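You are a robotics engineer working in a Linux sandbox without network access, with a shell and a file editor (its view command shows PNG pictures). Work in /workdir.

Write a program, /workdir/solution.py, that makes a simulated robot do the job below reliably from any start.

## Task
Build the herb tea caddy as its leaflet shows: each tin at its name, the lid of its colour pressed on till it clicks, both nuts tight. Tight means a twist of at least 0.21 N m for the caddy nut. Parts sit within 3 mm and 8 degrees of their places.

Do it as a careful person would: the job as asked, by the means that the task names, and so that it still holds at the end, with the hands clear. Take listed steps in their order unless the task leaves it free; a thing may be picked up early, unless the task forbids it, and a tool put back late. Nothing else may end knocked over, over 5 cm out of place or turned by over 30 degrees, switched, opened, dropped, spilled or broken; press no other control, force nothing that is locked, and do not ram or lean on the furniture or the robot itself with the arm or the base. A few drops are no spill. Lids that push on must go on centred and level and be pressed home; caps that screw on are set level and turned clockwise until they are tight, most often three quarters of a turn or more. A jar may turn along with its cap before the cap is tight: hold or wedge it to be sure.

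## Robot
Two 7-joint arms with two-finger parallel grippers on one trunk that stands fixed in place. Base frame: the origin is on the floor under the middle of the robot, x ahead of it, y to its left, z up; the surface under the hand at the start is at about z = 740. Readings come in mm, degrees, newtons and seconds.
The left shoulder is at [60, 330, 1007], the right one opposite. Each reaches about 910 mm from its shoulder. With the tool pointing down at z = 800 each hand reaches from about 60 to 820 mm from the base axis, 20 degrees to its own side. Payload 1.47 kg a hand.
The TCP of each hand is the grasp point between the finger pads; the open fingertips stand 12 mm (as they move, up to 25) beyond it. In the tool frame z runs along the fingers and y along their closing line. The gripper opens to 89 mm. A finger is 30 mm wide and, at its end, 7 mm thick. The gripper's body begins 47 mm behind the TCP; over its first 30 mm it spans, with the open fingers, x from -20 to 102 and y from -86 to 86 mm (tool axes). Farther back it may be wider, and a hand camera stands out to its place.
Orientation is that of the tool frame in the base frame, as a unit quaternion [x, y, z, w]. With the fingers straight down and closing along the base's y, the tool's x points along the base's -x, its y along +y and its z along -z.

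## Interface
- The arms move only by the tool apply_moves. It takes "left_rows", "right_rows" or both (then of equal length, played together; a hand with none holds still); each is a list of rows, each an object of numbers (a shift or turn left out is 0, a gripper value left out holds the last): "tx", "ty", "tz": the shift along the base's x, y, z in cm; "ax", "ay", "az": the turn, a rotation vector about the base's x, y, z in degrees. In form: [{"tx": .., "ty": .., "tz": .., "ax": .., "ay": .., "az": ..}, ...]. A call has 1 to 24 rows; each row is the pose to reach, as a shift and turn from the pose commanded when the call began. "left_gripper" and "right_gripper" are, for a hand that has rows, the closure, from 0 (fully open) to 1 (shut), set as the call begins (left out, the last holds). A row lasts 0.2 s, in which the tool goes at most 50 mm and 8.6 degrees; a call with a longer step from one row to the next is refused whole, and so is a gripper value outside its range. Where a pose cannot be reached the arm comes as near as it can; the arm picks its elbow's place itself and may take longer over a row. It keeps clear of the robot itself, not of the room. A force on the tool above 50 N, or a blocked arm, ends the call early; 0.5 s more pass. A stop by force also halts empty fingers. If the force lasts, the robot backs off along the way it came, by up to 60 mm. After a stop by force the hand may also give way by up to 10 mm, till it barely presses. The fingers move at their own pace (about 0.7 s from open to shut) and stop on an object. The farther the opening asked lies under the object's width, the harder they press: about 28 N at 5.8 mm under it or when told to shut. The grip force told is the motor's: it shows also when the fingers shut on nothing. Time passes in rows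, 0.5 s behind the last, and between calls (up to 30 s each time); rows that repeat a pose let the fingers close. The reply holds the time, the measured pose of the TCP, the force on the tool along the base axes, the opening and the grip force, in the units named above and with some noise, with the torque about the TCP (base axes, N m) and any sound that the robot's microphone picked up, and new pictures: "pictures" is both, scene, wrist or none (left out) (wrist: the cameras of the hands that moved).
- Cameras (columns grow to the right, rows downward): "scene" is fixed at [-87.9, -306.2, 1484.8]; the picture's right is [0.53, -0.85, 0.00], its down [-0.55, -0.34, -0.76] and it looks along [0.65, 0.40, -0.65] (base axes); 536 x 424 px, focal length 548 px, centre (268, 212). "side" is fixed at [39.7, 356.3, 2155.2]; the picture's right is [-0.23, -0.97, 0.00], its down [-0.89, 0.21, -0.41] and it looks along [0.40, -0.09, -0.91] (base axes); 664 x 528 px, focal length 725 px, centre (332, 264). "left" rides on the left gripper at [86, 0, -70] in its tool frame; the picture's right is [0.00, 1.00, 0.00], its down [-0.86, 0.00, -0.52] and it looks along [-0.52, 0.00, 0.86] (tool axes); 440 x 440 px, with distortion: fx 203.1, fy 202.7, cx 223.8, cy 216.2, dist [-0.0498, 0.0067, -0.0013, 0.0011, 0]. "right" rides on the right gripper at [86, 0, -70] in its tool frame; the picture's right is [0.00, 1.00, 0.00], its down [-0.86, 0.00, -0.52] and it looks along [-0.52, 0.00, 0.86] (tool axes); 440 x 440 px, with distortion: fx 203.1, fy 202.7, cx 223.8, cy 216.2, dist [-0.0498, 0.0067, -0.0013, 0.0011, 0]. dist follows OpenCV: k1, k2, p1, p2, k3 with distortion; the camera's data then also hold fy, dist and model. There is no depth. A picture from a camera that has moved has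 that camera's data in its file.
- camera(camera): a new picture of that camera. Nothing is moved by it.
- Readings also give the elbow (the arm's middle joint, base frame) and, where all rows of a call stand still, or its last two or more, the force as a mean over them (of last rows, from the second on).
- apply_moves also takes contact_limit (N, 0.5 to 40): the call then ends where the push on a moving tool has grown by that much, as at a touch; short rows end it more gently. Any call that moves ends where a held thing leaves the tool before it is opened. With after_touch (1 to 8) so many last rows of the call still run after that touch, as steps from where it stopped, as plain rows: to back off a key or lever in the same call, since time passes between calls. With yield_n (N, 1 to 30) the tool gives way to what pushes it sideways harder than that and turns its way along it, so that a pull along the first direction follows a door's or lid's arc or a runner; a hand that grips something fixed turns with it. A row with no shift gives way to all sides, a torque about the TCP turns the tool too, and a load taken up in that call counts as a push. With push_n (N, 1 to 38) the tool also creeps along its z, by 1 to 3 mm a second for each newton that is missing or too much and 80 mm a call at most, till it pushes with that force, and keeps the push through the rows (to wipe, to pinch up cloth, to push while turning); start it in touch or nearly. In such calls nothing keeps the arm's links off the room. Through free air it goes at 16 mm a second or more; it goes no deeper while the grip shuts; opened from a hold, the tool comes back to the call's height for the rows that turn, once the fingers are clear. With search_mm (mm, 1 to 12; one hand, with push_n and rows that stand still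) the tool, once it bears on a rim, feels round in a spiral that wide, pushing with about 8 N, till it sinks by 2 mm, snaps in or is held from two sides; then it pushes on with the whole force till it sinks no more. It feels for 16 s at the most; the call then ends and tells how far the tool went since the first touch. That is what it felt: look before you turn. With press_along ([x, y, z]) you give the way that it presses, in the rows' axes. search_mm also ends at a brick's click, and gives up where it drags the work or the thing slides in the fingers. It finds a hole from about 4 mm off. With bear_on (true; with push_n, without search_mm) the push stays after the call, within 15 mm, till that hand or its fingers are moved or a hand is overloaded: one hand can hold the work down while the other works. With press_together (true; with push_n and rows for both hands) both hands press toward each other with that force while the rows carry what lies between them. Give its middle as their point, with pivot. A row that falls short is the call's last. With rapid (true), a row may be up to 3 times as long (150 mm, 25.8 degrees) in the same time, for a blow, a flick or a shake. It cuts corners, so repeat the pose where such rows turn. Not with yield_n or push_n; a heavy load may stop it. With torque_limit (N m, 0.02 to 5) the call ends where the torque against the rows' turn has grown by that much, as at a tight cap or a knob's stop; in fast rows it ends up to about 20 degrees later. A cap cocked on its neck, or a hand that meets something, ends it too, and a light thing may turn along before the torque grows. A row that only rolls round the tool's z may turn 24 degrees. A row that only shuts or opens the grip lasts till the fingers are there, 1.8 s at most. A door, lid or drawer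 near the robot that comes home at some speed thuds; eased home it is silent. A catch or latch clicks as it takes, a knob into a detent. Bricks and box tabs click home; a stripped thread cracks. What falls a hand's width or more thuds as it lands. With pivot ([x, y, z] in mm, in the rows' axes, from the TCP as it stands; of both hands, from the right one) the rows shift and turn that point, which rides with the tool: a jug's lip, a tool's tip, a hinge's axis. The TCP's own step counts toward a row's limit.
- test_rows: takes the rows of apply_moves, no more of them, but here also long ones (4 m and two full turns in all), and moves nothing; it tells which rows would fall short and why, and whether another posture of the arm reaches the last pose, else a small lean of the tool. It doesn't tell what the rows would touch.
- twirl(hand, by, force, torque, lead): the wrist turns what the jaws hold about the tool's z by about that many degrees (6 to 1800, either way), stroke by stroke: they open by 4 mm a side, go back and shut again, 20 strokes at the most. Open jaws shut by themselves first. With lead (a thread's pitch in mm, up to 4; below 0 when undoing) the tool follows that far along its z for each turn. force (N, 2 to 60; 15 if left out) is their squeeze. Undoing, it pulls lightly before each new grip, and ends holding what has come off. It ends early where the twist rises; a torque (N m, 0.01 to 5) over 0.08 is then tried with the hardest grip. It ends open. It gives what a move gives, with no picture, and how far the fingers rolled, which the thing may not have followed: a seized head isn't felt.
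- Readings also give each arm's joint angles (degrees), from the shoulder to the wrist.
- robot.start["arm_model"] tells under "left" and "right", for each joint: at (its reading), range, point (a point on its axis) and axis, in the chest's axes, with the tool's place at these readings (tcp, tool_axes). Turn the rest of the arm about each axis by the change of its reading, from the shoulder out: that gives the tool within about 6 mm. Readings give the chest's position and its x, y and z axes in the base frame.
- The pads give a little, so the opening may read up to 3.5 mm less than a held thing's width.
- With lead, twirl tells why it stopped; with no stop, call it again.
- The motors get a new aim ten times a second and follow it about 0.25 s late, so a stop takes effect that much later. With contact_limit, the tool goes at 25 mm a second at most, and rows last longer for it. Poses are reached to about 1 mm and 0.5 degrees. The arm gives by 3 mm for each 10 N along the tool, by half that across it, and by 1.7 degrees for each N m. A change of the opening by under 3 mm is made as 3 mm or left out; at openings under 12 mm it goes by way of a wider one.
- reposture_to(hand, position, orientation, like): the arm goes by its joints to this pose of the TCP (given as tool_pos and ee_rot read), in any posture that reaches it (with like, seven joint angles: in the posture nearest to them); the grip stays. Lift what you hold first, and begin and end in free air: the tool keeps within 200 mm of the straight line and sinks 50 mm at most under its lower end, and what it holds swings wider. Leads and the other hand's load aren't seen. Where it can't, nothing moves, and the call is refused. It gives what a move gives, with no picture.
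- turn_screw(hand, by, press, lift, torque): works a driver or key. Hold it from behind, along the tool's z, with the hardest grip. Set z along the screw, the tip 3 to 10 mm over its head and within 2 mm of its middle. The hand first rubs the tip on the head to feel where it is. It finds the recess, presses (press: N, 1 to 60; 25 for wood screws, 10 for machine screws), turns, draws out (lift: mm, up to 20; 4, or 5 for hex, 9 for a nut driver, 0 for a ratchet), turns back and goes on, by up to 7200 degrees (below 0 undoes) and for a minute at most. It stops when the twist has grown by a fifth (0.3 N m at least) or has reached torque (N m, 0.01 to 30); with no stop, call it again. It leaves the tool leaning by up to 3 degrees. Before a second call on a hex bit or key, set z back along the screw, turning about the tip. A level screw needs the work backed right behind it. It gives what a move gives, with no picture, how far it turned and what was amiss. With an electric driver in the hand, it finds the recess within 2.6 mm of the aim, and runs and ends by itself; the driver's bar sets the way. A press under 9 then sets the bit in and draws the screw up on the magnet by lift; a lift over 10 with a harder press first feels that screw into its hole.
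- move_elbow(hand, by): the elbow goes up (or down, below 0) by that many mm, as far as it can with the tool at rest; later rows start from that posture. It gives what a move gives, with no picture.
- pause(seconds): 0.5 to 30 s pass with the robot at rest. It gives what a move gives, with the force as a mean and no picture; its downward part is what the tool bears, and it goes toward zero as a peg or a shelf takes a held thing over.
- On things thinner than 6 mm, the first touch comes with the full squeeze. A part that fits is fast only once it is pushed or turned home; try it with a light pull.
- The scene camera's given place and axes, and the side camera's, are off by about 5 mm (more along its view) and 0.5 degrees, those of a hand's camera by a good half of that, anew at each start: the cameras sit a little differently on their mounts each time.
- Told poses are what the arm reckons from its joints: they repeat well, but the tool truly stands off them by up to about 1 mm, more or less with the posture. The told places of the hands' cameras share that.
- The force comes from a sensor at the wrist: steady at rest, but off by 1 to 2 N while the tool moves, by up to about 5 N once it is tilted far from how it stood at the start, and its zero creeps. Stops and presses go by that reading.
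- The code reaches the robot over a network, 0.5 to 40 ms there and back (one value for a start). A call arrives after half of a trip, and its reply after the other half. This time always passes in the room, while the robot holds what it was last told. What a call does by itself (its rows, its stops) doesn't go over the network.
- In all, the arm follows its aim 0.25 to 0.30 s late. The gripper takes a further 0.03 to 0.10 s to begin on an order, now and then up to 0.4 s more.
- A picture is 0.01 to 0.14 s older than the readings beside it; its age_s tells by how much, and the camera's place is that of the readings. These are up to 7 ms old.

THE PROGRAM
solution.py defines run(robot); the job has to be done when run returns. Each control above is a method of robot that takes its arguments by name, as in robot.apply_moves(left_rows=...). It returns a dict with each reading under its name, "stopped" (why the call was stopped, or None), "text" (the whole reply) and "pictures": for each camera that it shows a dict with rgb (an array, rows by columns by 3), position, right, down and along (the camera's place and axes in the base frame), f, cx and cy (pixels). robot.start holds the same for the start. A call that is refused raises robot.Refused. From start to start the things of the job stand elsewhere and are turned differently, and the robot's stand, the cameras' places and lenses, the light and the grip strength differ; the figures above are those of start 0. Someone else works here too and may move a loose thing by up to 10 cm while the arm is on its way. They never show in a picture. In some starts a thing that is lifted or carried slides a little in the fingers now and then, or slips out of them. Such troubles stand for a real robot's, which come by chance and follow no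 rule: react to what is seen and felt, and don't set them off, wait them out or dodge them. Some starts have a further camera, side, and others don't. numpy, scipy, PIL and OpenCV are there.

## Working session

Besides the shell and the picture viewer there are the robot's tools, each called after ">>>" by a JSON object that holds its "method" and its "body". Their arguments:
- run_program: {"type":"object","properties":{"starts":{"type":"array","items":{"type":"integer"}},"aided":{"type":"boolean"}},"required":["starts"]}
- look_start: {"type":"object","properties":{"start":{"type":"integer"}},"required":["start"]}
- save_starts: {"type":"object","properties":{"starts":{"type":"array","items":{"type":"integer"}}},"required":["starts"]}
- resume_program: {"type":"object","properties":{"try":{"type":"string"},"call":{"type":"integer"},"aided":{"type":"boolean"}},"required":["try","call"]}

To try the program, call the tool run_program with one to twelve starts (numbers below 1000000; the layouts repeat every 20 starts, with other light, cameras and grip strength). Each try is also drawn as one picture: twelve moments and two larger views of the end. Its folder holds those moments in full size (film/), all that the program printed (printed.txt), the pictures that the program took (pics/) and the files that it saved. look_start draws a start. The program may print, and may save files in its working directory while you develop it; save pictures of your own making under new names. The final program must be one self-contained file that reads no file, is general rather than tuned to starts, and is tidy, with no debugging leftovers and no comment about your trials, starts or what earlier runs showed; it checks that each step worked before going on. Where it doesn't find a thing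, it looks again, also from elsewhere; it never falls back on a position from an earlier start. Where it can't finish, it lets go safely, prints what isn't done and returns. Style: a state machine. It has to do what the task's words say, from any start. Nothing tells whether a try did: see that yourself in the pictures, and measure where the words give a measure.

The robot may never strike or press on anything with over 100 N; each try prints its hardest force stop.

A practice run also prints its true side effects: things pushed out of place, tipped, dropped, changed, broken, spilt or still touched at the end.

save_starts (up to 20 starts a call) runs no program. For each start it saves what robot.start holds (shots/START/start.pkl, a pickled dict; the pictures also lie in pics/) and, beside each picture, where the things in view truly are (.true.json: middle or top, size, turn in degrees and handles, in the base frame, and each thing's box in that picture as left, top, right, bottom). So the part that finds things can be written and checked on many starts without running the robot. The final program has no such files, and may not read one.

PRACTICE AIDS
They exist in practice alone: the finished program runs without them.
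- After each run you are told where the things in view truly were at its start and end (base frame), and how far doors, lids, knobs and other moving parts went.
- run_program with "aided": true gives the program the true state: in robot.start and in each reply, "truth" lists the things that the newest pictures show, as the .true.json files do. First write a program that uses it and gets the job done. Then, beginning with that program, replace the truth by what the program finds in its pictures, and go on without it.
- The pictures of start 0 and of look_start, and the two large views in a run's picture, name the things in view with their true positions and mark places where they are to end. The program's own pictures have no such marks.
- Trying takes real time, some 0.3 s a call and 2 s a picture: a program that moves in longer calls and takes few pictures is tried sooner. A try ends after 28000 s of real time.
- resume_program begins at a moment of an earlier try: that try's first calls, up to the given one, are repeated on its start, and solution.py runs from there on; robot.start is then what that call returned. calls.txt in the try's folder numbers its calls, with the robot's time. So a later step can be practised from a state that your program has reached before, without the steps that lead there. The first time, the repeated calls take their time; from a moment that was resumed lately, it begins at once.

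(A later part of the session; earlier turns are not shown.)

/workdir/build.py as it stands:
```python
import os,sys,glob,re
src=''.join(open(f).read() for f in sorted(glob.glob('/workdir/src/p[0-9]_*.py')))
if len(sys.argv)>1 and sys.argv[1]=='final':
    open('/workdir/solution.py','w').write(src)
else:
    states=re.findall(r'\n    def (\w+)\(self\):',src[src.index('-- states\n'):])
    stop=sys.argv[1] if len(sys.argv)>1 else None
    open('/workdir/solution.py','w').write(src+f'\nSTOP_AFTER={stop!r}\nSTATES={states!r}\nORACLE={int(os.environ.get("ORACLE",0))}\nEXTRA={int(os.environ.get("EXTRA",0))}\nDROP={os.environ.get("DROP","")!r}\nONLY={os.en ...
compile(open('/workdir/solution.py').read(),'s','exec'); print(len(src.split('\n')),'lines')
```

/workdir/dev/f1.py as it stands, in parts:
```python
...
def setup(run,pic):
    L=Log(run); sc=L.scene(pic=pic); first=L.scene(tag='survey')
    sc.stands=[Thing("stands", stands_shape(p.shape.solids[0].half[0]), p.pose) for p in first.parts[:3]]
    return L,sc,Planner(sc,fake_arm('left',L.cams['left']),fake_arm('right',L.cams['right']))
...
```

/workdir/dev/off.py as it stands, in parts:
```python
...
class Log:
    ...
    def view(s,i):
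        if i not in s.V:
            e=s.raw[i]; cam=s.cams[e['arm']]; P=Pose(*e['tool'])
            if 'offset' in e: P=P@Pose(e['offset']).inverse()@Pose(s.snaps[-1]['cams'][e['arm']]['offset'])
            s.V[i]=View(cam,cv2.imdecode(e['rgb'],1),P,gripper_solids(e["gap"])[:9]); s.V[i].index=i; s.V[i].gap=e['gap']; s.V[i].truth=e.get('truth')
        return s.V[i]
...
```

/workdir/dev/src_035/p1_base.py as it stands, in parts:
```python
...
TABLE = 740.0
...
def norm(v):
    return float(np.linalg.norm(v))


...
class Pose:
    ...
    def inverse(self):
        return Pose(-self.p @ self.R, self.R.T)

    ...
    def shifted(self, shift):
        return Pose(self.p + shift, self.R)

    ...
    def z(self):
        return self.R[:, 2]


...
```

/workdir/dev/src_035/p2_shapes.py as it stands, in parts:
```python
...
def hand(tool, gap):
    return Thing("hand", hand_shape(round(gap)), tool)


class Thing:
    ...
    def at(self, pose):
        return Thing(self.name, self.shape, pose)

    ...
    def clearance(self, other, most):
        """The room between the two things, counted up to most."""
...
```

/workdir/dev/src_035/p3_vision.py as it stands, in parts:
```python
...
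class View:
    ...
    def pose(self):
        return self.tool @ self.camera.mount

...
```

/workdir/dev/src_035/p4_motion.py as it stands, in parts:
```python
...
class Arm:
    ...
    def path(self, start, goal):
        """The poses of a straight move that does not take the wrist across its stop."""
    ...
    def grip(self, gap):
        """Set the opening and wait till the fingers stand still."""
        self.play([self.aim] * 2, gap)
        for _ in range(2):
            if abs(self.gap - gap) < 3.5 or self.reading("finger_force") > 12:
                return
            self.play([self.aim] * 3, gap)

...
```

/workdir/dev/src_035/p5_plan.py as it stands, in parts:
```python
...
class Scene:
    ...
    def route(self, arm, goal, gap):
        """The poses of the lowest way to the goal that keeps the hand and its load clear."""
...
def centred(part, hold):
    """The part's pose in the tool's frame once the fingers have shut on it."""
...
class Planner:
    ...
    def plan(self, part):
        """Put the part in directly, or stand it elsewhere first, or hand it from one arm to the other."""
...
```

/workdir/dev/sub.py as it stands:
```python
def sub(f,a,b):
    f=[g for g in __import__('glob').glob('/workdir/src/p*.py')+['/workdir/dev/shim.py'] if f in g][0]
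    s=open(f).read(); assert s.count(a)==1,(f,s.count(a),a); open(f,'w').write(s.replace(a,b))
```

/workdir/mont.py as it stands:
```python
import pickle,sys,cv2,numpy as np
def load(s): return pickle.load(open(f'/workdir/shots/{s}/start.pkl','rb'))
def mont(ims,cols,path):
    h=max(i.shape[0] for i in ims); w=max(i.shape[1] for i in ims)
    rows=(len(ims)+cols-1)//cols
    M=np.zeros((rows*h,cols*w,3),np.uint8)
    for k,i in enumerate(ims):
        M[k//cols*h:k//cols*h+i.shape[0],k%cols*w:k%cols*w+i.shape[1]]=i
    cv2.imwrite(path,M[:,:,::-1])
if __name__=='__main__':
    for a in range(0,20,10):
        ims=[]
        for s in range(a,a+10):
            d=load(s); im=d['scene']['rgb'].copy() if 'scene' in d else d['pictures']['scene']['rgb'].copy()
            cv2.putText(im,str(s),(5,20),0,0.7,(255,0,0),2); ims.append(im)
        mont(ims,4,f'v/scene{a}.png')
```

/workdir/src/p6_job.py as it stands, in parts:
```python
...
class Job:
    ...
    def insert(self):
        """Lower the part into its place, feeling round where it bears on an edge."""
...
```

View /workdir/runs/036_start110/film.png

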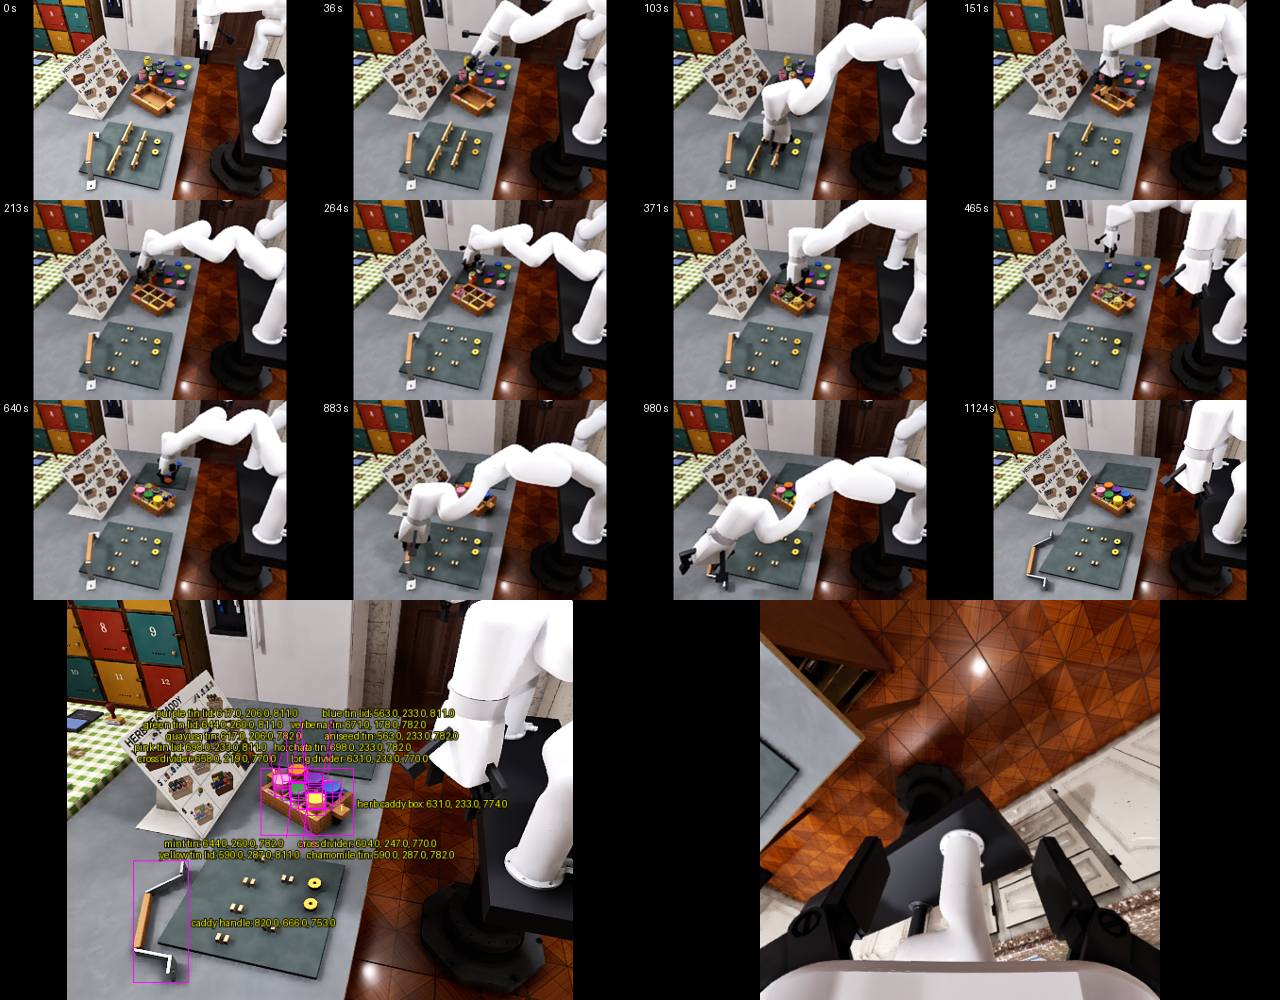

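```bash
cd /workdir && for f in runs/0[23]*/printed.txt; do awk -v f=$f '/plan (handle|long divider|.* cross divider) /{p=$0; ok=($0 !~ /pitch0 /)} /  PICK:/{inp=1} inp&&ok&&/gripper.: 1.0/{match($0,/g[0-9.]+\/[0-9]+/); g=substr($0,RSTART,RLENGTH); getline; getline n2; match($0,/g[0-9.]+\/[0-9]+/); match(p,/plan [a-z ]+ tool/); a=substr(p,RSTART+5,RLENGTH-10); match(p,/pitch[0-9]+/); b=substr(p,RSTART,RLENGTH); match($0,/g[0-9.]+\/[0-9]+/); print substr(f,6,12), a, b, g, substr($0,RSTART,RLENGTH); inp=0} /  (CARRY|RECOVER)/{inp=0}' $f; done | grep -v "pitch[0-8] " | head -70
```

```text
022_start42/ handle left pitch11 g17.9/28 g17.9/28
022_start42/ handle left pitch11 g27.7/28 g27.7/28
022_start42/ handle left pitch11 g27.7/28 g27.7/28
022_start42/ handle left pitch11 g26.9/28 g0.0/23
022_start42/ handle left pitch11 g27.7/28 g27.7/28
022_start42/ handle left pitch11 g28.1/28 g28.1/28
022_start53/ handle left pitch14 g20.9/28 g18.0/28
022_start53/ handle left pitch14 g26.8/28 g26.8/28
022_start53/ handle left pitch14 g27.9/28 g27.9/28
026_start60/ handle left pitch11 g18.0/27 g18.0/28
026_start60/ handle left pitch11 g27.2/28 g27.2/28
026_start60/ handle left pitch11 g26.4/28 g26.4/28
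030_start60/ long divider left pitch102 g18.0/28 
030_start60/ long divider left pitch90 g37.6/28 g37.6/28
031_start60/ long divider left pitch64 g8.0/28 
032_start40/ long divider left pitch84 g37.1/28 g37.1/28
032_start40/ first cross divider left pitch115 g35.2/28 g35.2/28
032_start40/ handle left pitch11 g17.9/28 g17.9/28
032_start45/ first cross divider left pitch78 g36.8/28 g36.8/28
032_start45/ second cross divider left pitch91 g36.8/28 g36.8/28
032_start45/ handle left pitch71 g26.8/28 g26.8/28
032_start45/ handle left pitch71 g28.0/28 g28.0/28
032_start45/ handle left pitch71 g28.0/28 g28.0/28
032_start69/ second cross divider left pitch91 g37.2/28 g37.2/28
032_start69/ handle left pitch81 g26.8/28 g26.8/28
032_start69/ handle left pitch81 g27.9/28 g27.9/28
032_start69/ handle left pitch81 g27.9/28 g27.9/28
032_start69/ handle left pitch81 g26.8/28 g26.8/28
032_start69/ handle left pitch81 g16.8/27 
032_start69/ handle left pitch81 g27.6/27 g27.6/28
032_start69/ handle left pitch81 g5.2/28 
033_start87/ second cross divider left pitch11 g8.2/28 g7.9/28
033_start87/ second cross divider left pitch11 g45.5/28 g45.5/28
033_start87/ second cross divider left pitch11 g45.5/27 g45.5/28
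033_start87/ second cross divider left pitch11 g45.9/28 g45.9/29
033_start87/ second cross divider left pitch11 g45.9/28 g45.9/27
033_start87/ second cross divider left pitch11 g45.9/28 g45.9/28
033_start87/ second cross divider left pitch11 g45.9/28 g45.9/28
033_start87/ second cross divider left pitch11 g45.9/28 g45.9/27
033_start87/ second cross divider left pitch11 g45.5/28 g45.5/28
033_start87/ second cross divider left pitch11 g45.5/27 g45.5/28
033_start87/ second cross divider left pitch11 g48.8/28 g48.8/28
033_start87/ second cross divider left pitch11 g49.2/28 g49.2/28
033_start87/ second cross divider left pitch11 g49.2/28 g49.2/29
033_start87/ second cross divider left pitch11 g48.8/28 g48.8/28
033_start87/ second cross divider left pitch11 g48.8/28 g48.8/28
033_start87/ second cross divider left pitch11 g48.8/28 g48.8/28
035_start106 handle left pitch14 g18.1/27 g18.1/28
035_start106 handle left pitch14 g26.6/29 g26.6/28
035_start106 handle left pitch14 g28.1/28 g28.1/28
036_start100 handle left pitch11 g18.0/28 g18.0/28
036_start100 handle left pitch11 g27.3/28 g27.3/28
036_start100 handle left pitch11 g28.1/28 g28.1/28
036_start102 handle left pitch11 g18.1/28 g18.1/28
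036_start102 handle left pitch11 g26.7/28 g26.7/27
036_start102 handle left pitch11 g27.6/28 g27.6/28
036_start107 first cross divider left pitch11 g8.4/28 g7.9/28
036_start110 handle left pitch21 g22.1/28 
```

```bash
cd /workdir && NOPLAIN=1 S=420 Z=1 C=3 python dev/show.py 036_start110 113 114 115 116 117 118 2>&1 | tail -3; sed -n 1,60p dev/show.py
```

```text
# show.py RUN 46 47:name ...   overlay of the last snapshot at each view, beside the plain picture
exec(open('/workdir/dev/off.py').read())
import os
L=Log(sys.argv[1]); ims=[]; S=int(os.environ.get('S',330)); Z=float(os.environ.get('Z',2.2))
for a in sys.argv[2:]:
    i=int(a.split(':')[0]); v=L.view(i)
    E=[e for e in L.snaps if e['pics']==i and e['tag'].startswith('refit')] or [e for e in L.snaps if e['pics']>=i][:1]
    sc=L.scene(pic=E[-1]['pics'],tag=E[-1]['tag']); T=sc.others()
    name=a.split(':')[1].replace('_',' ') if ':' in a else L.raw[i]['state'][1]
    t=[t for t in T if t.name==name]; c=t[0].pose.p-t[0].pose.z*min(12,t[0].shape.height/2) if t else v.tool.p
    im=crop(v,T,c,S,Z); cv2.putText(im,str(i),(4,16),0,0.55,(255,255,0),2)
    ims+= [im] if os.environ.get('NOPLAIN') else [im,crop(v,[],c,S,Z)]
mont(ims,min(len(ims),int(os.environ.get('C',4))),'/tmp/a.png')
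```

View /tmp/a.png

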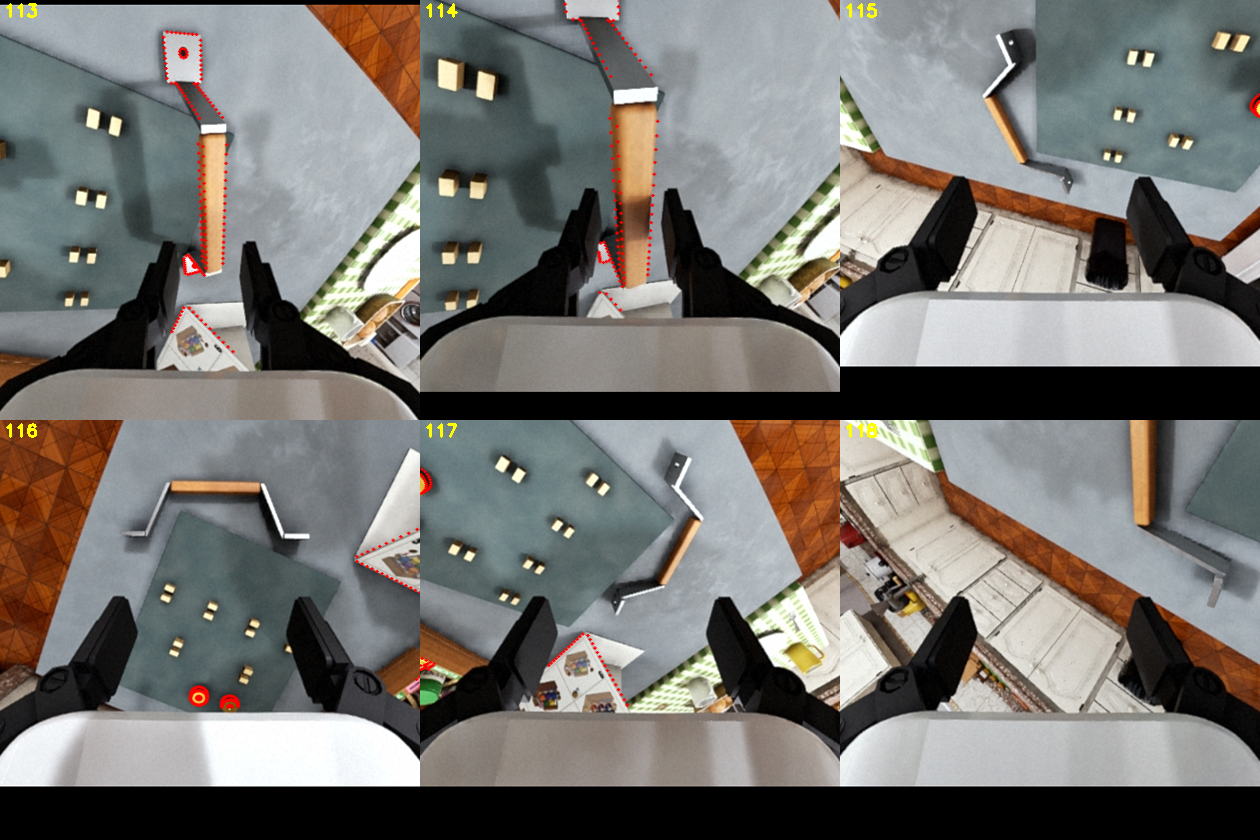

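```bash
cd /workdir && ls runs/036_start110/film/ && sed -n 500,512p runs/036_start110/calls.txt | cut -c1-200
```

```text
00_0s.png
01_36s.png
02_103s.png
03_151s.png
04_213s.png
05_264s.png
06_371s.png
07_465s.png
08_640s.png
09_883s.png
10_980s.png
11_1124s.png
500 876.5 s camera
501 878.0 s apply_moves
502 880.6 s apply_moves
503 880.6 s camera
504 882.2 s apply_moves
505 883.4 s apply_moves
506 884.5 s apply_moves
507 889.5 s apply_moves
508 892.1 s apply_moves
509 892.1 s camera
510 896.1 s apply_moves
511 896.1 s camera
512 900.1 s apply_moves
```

View /workdir/runs/036_start110/film/09_883s.png

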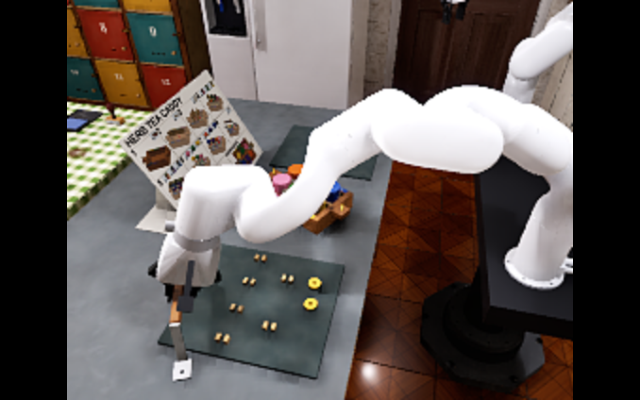

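```bash
cd /workdir && cat dev/f1.py | head -40; cat > /tmp/t.py <<'E'
exec(open('/workdir/dev/f1.py').read().split("if __name__")[0].split('\nfor ')[0])
E
sed -n 1,60p dev/off.py
```

```text
exec(open('/workdir/dev/off.py').read())
def fake_arm(name,cam):
    a=Arm.__new__(Arm); a.name,a.side=name,1 if name=='left' else -1; a.shoulder=np.array([60,330*a.side,1007.]); a.held=None; a.camera=cam; return a
def setup(run,pic):
    L=Log(run); sc=L.scene(pic=pic); first=L.scene(tag='survey')
    sc.stands=[Thing("stands", stands_shape(p.shape.solids[0].half[0]), p.pose) for p in first.parts[:3]]
    return L,sc,Planner(sc,fake_arm('left',L.cams['left']),fake_arm('right',L.cams['right']))
def show(pl,part):
    t=time.time(); p=pl.plan(part); tool=part.pose@p.grip
    print('plan',p.arm.name,ps(tool),'grip',ps(p.grip),'w',p.grip.width,'gap',p.gap,'cost %.0f'%p.cost,'spot',ps(p.spot),'%.1fs'%(time.time()-t)); return p
def chain(pl,part):
    p=show(pl,part); a=p.arm; hold=centred(part,p.grip.inverse())
    if hold.z[2]>-0.5:
        t=time.time(); a.held,a.hold,a.width=part,hold,p.grip.width
        g=pl.meeting(a,part); part.pose=g@hold; print(' give',g.p,'z',g.z*10,'x',g.x*10,'tw %.0f'%a.twist(g),'%.1fs'%(time.time()-t))
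        pl.scene.hands=[hand(g,a.width)]; q=show(pl,part); T=part.pose@q.grip; print(' take z',T.z*10,'x',T.x*10,'tw %.0f'%q.arm.twist(T))
        a.held=None; pl.scene.hands=[]
        if q.arm is pl.helper: t=time.time(); c,s=pl.spot(q.arm,part,centred(part,q.grip.inverse())); print(' spot',c,ps(s),'%.1fs'%(time.time()-t))
if __name__=='__main__':
  for run,pic,name,ids in (('029_start60',19,'long divider',(17,18,19)),('029_start62',91,'purple tin',(89,90,91)),('029_start62',36,'pink tin',(34,35,36))):
    L,sc,pl=setup(run,pic); part=[p for p in sc.parts if p.name==name][0]; c=part.middle; part.pose=None; part.troubles=1
    V=[L.view(i) for i in ids]; t=time.time()
    sc.find(part,V,(c[:2]-230,c[:2]+230),True); print(name,ps(part.pose),part.middle,'%.2f %.2f'%evidence(part,V,sc.others(part)),'%.1fs'%(time.time()-t),true_of(V[-1],name,c))
    sc.settle(part); print(' settled',part.middle)
    chain(pl,part)
import pickle,sys,time,glob,numpy as np
sys.path.insert(0,'/workdir')
from mont import mont
for f in sorted(glob.glob('/workdir/src/p[1-5]_*.py')): exec(compile(open(f).read(),f,'exec'))
np.set_printoptions(suppress=True,precision=1,linewidth=170)
TRUTH=pickle.load(open('/workdir/truth.pkl','rb'))
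NAMES={'herb caddy box':'box','long divider':'long divider','cross divider':'cross divider','chamomile tin':'yellow tin','mint tin':'green tin','horchata tin':'pink tin','aniseed tin':'blue tin','guayusa tin':'purple tin','verbena tin':'orange tin','caddy handle':'handle'}
def myname(n): return NAMES.get(n,n.replace('tin lid','lid'))
def loadviews(run):
    S=pickle.load(open(f'/workdir/runs/{run}/shots.pkl','rb')); cams={}; V=[]
    for p in S:
        if 'tool' not in p: continue
        T=Pose(*p['tool'])
        if p['cam'] not in cams: cams[p['cam']]=Camera(p,T); cams[p['cam']].take_balance([q['rgb'] for q in S if q['cam']==p['cam']]); cams[p['cam']].name=p['cam']
        v=View(cams[p['cam']],p,p['gap']); v.tag=p['tag']; V.append(v)
    return V,cams
def overlay(v,things,sc=2,others=None,fingers=False):
    im=cv2.resize(v.rgb,None,fx=sc,fy=sc,interpolation=cv2.INTER_CUBIC)
    for t in things:
        m=visible_marks(t,v,[o for o in (things if others is None else others) if o is not t])
        for u in (v.project(m[:,:3])+.5)*sc-.5: cv2.circle(im,(int(u[0]*16),int(u[1]*16)),14,(255,0,0),-1,cv2.LINE_AA,4)
    if fingers:
        c=cv2.resize(v.open_pixels([]),None,fx=sc,fy=sc); im[(c>.3)&(c<.7)]=(0,255,255)
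    return im
def shape_of(n):
    k=n.split()
    if k[-1]=='lid': return lid_shape(k[0])
    if k[-1]=='tin': return tin_shape(k[0])
    return dict(box=box_shape,leaflet=leaflet_shape,handle=handle_shape,nut=nut_shape,long=lambda:divider_shape(89.5,(-30,30)),cross=lambda:divider_shape(59.5,()),mat=lambda:mat_shape(160,139))[k[0]]()
def found(s): return [Thing(n,shape_of(n),Pose(p,R)) for n,p,R in pickle.load(open(f'/workdir/dev/found{s}.pkl','rb'))]
def survey(s): return loadviews(glob.glob(f'/workdir/runs/01[67]_start{s}')[0].split('/')[-1])
def crop(v,things,p,size=300,sc=4,others=None):
    u=v.project(np.array([p],float))[0]; M=np.array([[sc,0,size/2-sc*u[0]],[0,sc,size/2-sc*u[1]]])
    im=cv2.warpAffine(v.rgb,M,(size,size),flags=cv2.INTER_CUBIC)
    for t in things:
        m=visible_marks(t,v,[o for o in (things if others is None else others) if o is not t])
        for w in v.project(m[:,:3])@M[:,:2].T+M[:,2]: cv2.circle(im,(int(w[0]*16),int(w[1]*16)),16,(255,0,0),-1,cv2.LINE_AA,4)
    return im
class Log:
    def __init__(s,run):
        run=glob.glob(f'/workdir/runs/{run}*')[0]; s.run=run; s.start=int(run.split('start')[-1])
        s.L=pickle.load(open(run+'/log.pkl','rb')); s.snaps=[e for e in s.L if e['kind']=='snap']; s.refits=[e for e in s.L if e['kind']=='refit']
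        s.cams={}
        st=pickle.load(open('/workdir/shots/0/start.pkl','rb'))
        for n,c in s.snaps[-1]['cams'].items():
            cam=Camera(dict(st['pictures'][n],f=c['focal'][0],fy=c['focal'][1],cx=c['centre'][0],cy=c['centre'][1],dist=c['dist']),Pose())
            cam.mount,cam.balance,cam.name=Pose(*c['mount']),c['balance'],n; s.cams[n]=cam
        s.raw={e['index']:e for e in s.L if e['kind']=='view'}; s.V={}
    def view(s,i):
        if i not in s.V:
            e=s.raw[i]; cam=s.cams[e['arm']]; P=Pose(*e['tool'])
            if 'offset' in e: P=P@Pose(e['offset']).inverse()@Pose(s.snaps[-1]['cams'][e['arm']]['offset'])
            s.V[i]=View(cam,cv2.imdecode(e['rgb'],1),P,gripper_solids(e["gap"])[:9]); s.V[i].index=i; s.V[i].gap=e['gap']; s.V[i].truth=e.get('truth')
        return s.V[i]
    def survey(s):
        n=[e for e in s.snaps if e['tag']=='survey'][0]['pics']
        return [s.view(i) for i in sorted(s.raw) if i<=n]
    def scene(s,pic=None,tag=None,last=True):
        E=[e for e in s.snaps if (pic is None or e['pics']==pic) and (tag is None or e['tag']==tag)]
        e=E[-1 if last else 0]; sc=Scene(); mats=list(sc.mats)
```

```bash
cd /workdir && cat > /tmp/t.py <<'E'
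src=open('/workdir/dev/f1.py').read(); exec(src[:src.index("if __name__")])
L,sc,pl=setup('036_start110',114); h=[p for p in sc.parts if p.name=='handle'][0]; H=h.at(h.pose); h.pose=None
for p in sc.parts[:15]: pass
a=pl.worker; t=L.view(114).tool; a.aim=t.shifted(-t.z*37.5); goal=L.view(115).tool
print('withdraw',[round(hand(t.shifted(-t.z*d),30).clearance(H,30),1) for d in range(0,40,5)])
P=sc.route(a,goal,88.8)
for g in (30,60,88): print(g,[round(hand(p,g).clearance(H,30),1) for p in [a.aim]+P[:16]])
E
python /tmp/t.py
```

```text
withdraw [np.float64(2.4), np.float64(2.4), np.float64(2.4), np.float64(2.9), np.float64(7.0), np.float64(11.7), np.float64(14.8), np.float64(18.6)]
30 [np.float64(20.7), np.float64(25.2), np.float64(25.2), np.float64(27.7), 30, 30, 30, 30, 30, 30, 30, 30, 30, 30, 30, 30, 30]
60 [30, 30, 30, 30, 30, 30, 30, 30, 30, 30, 30, 30, 30, 30, 30, 30, 30]
88 [30, 30, 30, 30, 30, 30, 30, 30, 30, 30, 30, 30, 30, 30, 30, 30, 30]
```

```bash
cd /workdir && cat > /tmp/e.py <<'E'
import sys; sys.path.insert(0,'dev')
from sub import sub
sub('p6','''        hold = centred(part, arm.pose.inverse() @ part.pose)
        arm.grip(0)
        if abs(arm.gap - plan.grip.width) > 3:
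''','''        hold = arm.pose.inverse() @ part.pose
        askew = min(0.4, abs(hold.z[1]), norm(hold.z[::2]))
        arm.grip(0)
        if not -3 < arm.gap - plan.grip.width < 3 + askew * part.handling.depth:
''')
sub('p6','''        arm.held, arm.hold, arm.width = part, hold, plan.grip.width
''','''        arm.held, arm.hold, arm.width = part, centred(part, hold), plan.grip.width
''')
sub('p6','max(0, TABLE + 100 - hand(arm.pose, arm.gap).bottom)','max(0, TABLE + 120 - hand(arm.pose, arm.gap).bottom)')
E
python /tmp/e.py; W=170 ./lg 036_start105 'PICK: green tin' 70
```

```text
PICK: green tin  (t 248)
#125 r n4  -> [730.6 -106.4 837.3|30.7/7.7] F[0.0, 0.7, -0.1] T-0.01 g65.9/0 
#126 r n11 {cl4} -> [735.2 -103.8 797.1|30.7/7.7] F[-0.1, 0.4, 0.0] T0.00 g65.9/0 
refit green tin v34(16) ok e0.64 c0.76 d[0.4 0.6 1.1] r[-0.  -0.1  0. ] -> [737.2 -102.4 810.3|0.4/0.7]
true green tin d[0.1 0.3 1.3] tilt1(0) yaw0.0 
refit green tin v34(1) ok e0.77 c0.77 d[-0.8 -0.9  0. ] r[-0. -0.  0.] -> [736.5 -103.3 809.3|0.4/0.7]
true green tin d[-0.6 -0.6  0.3] tilt1(0) yaw0.0 
#128 r n2 {gr1.0} -> [735.1 -104.0 797.3|30.7/7.7] F[0.1, 0.5, 0.0] T-0.01 g46.1/28 
#129 r n7  -> [735.1 -104.0 866.6|30.7/7.5] F[0.1, 0.6, -0.6] T-0.01 g46.1/28 
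CARRY: green tin  (t 256)
AIM: green tin  (t 256)
#130 r n14  -> [468.1 76.0 858.4|45.0/8.2] F[0.1, 0.5, -0.5] T-0.01 g46.1/28 
refit green tin v35(1) ok e0.73 c0.68 d[-0.2  0.2  0.5] r[-0.   0.2 -0. ] -> [469.1 76.7 870.0|-135.0/0.3]
true green tin d[-0.8 -1.3  0. ] tilt-1(1) yaw0.0 
SET_DOWN: green tin  (t 260)
#132 r n3  -> [468.0 76.9 813.7|45.0/8.2] F[0.1, 0.5, -0.6] T-0.01 g46.1/28 
#133 r n15 {cl3} -> [468.2 77.3 788.4|45.0/8.2] F[0.1, 0.6, -0.3] T-0.01 g46.1/28 row 13 TOUCH
#134 r n2 {gr0.26} -> [467.2 76.8 788.5|45.0/8.2] F[0.0, 0.6, 0.0] T-0.01 g65.6/0 
#135 r n7  -> [461.0 70.0 858.1|45.0/7.9] F[0.1, 0.7, 0.0] T-0.01 g65.6/0 
refit green tin v36(1) ok e0.77 c0.75 d[ 1.3  1.4 -0. ] r[ 0. -0. -0.] -> [470.3 78.6 800.0|-135.0/0.0]
true green tin d[ 0.3 -0.4 -0. ] tilt0(0) yaw0.0 
CHOOSE: green tin  (t 267)
LOCATE: green tin  (t 267)
plan green tin left tool [470.3 78.6 804.2|-30.0/0.0] tw182 slack236 pitch0 gap66 spot None 0.1s
#137 r n20  -> [300.0 -520.1 1060.5|-38.2/0.1] F[0.1, 0.8, 0.0] T0.00 g65.6/0 
#138 l n0 {'hand': 'left', 'by': 300} -> [300.0 519.9 1060.0|38.3/0.1] F[-0.1, -0.9, 0.0] T0.01 g88.3/0 left hand out of reach, approached as far as the arm can: row 1
#139 l n0 {'hand': 'left', 'position': [580.0, 330.0, 1006.9], 'like': [0, 20, 0, 95, 0, 65, 0], 'orientation': [1.0, -6.123233995736766e-17, 0.0, 0.0]} -> [580.7 328.7 1
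#140 l n9 {gr0.26} -> [469.2 79.8 873.8|-30.1/0.3] F[0.0, -0.8, -0.3] T0.01 g65.6/0 
refit green tin v37(1) ok e0.81 c0.83 d[-0.6  1.4 -0. ] r[-0. -0. -0.] -> [469.6 79.9 800.0|-135.0/0.0]
true green tin d[-0.4  0.9 -0. ] tilt0(0) yaw0.0 
PICK: green tin  (t 277)
#142 l n4  -> [469.3 81.2 844.4|-30.0/0.3] F[0.2, -1.1, 0.0] T0.01 g65.6/0 
#143 l n11 {cl4} -> [469.6 80.9 804.4|-30.0/0.3] F[0.1, -0.5, -0.4] T0.00 g65.6/0 
refit green tin v38(1) ok e0.73 c0.85 d[-0.9  0.5  0. ] r[ 0. -0.  0.] -> [468.7 80.4 800.0|-135.0/0.0]
true green tin d[-1.3  1.4  0. ] tilt0(0) yaw0.0 
#145 l n2 {gr1.0} -> [469.5 80.9 804.5|-30.0/0.3] F[0.1, -0.5, -0.4] T0.00 g46.1/28 
#146 l n7  -> [469.0 80.3 861.4|-30.0/0.3] F[-0.1, -0.7, -0.4] T0.00 g0.0/22 row 6 the held thing left the tool; the commanded pose is now the measured one
!!TROUBLE the green tin left the fingers
green tin: the green tin left the fingers
RECOVER: green tin  (t 284)
#147 l n2 {gr0.91} -> [469.0 80.2 861.5|-30.0/0.3] F[0.2, -0.6, -0.4] T0.00 g8.0/0 
#148 l n2  -> [469.1 80.1 864.4|-30.0/0.3] F[0.2, -0.9, -0.1] T-0.01 g8.0/0 
SEARCH: green tin  (t 286)
#149 l n17 {gr0.0} -> [429.6 49.7 959.8|-141.6/0.3] F[0.1, -0.6, -0.2] T0.00 g89.0/0 
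#151 l n17 {gr0.0} -> [511.2 55.3 959.7|-31.3/0.4] F[0.0, -0.8, -0.2] T0.00 g89.0/0 
#153 l n17 {gr0.0} -> [478.1 129.9 960.0|78.4/0.3] F[0.2, -0.3, -0.5] T0.00 g89.0/0 
refit box v41(3) ok e0.94 c0.81 d[ 0.3  0.6 -0. ] r[ 0.  -0.   0.1] -> [574.8 186.4 789.9|153.3/0.0]
true box d[-0.2  0.4  0.9] yaw0.3
find green tin e0.70 c0.87 [399.2 68.9 762.9|-171.2/88.0] 4s
LOCATE: green tin  (t 298)
plan green tin left tool [415.7 71.4 772.1|8.6/48.0] tw225 slack369 pitch40 gap58 spot [638.9 317.2 800.0|-90.0/0.0] 2.1s
#155 l n22 {gr0.0} -> [436.4 81.6 893.9|-72.8/0.3] F[0.5, -0.9, -0.3] T0.00 g89.0/0 
#156 l n5 {gr0.0} -> [429.0 73.3 881.4|-100.2/0.2] F[0.2, -0.3, -0.5] T0.00 g89.0/0 
#158 l n21 {gr0.35} -> [364.2 63.0 819.2|8.8/47.9] F[0.3, -1.6, -0.7] T0.18 g57.9/0 
refit green tin v43(5) ok e0.68 c0.72 d[-0.5  0.2  0.5] r[-0.1  0.7  0. ] -> [398.7 69.1 763.4|-171.3/87.3]
true green tin d[-1.7 -0.4 -1. ] tilt-3(90) yaw0.0 
refit green tin v43(1) ok e0.53 c0.68 d[-1.1  0.1 -0. ] r[-0.  -0.  -0.5] -> [397.6 69.2 765.8|-171.3/87.3]
true green tin d[-2.7 -0.6  1.4] tilt-3(90) yaw0.0 
flip? green tin as is e0.50 c0.67 flipped e0.45 c0.32 
PICK: green tin  (t 315)
#160 l n4  -> [385.2 67.2 801.9|8.6/47.5] F[0.6, -1.9, -0.7] T0.22 g57.9/0 
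#161 l n11 {cl4} -> [414.2 72.1 775.3|8.5/47.5] F[0.7, -1.8, -0.5] T0.22 g57.9/0 
refit green tin v44(6) ok e0.45 c0.60 d[ 0.9 -0.1 -2.1] r[-0.   0.2  0.4] -> [398.5 69.1 763.7|-171.3/87.1]
true green tin d[-1.9 -0.5 -0.9] tilt-3(90) yaw0.0 
refit green tin v44(1) ok e0.59 c0.57 d[-1.4  0.1 -0. ] r[-0.  -0.  -0.6] -> [397.1 69.2 766.0|-171.3/87.1]
true green tin d[-3.3 -0.7  1.5] tilt-3(90) yaw0.0 MISS
#163 l n2 {gr1.0} -> [414.2 72.0 774.5|8.1/47.4] F[0.5, -1.6, -0.6] T0.19 g46.1/27 
#164 l n7  -> [413.9 71.9 844.8|8.1/47.4] F[0.3, -1.8, -1.2] T0.20 g46.1/28 
CARRY: green tin  (t 324)
AIM: green tin  (t 324)
```

```bash
cd /workdir && python build.py
```

```text
2079 lines
```

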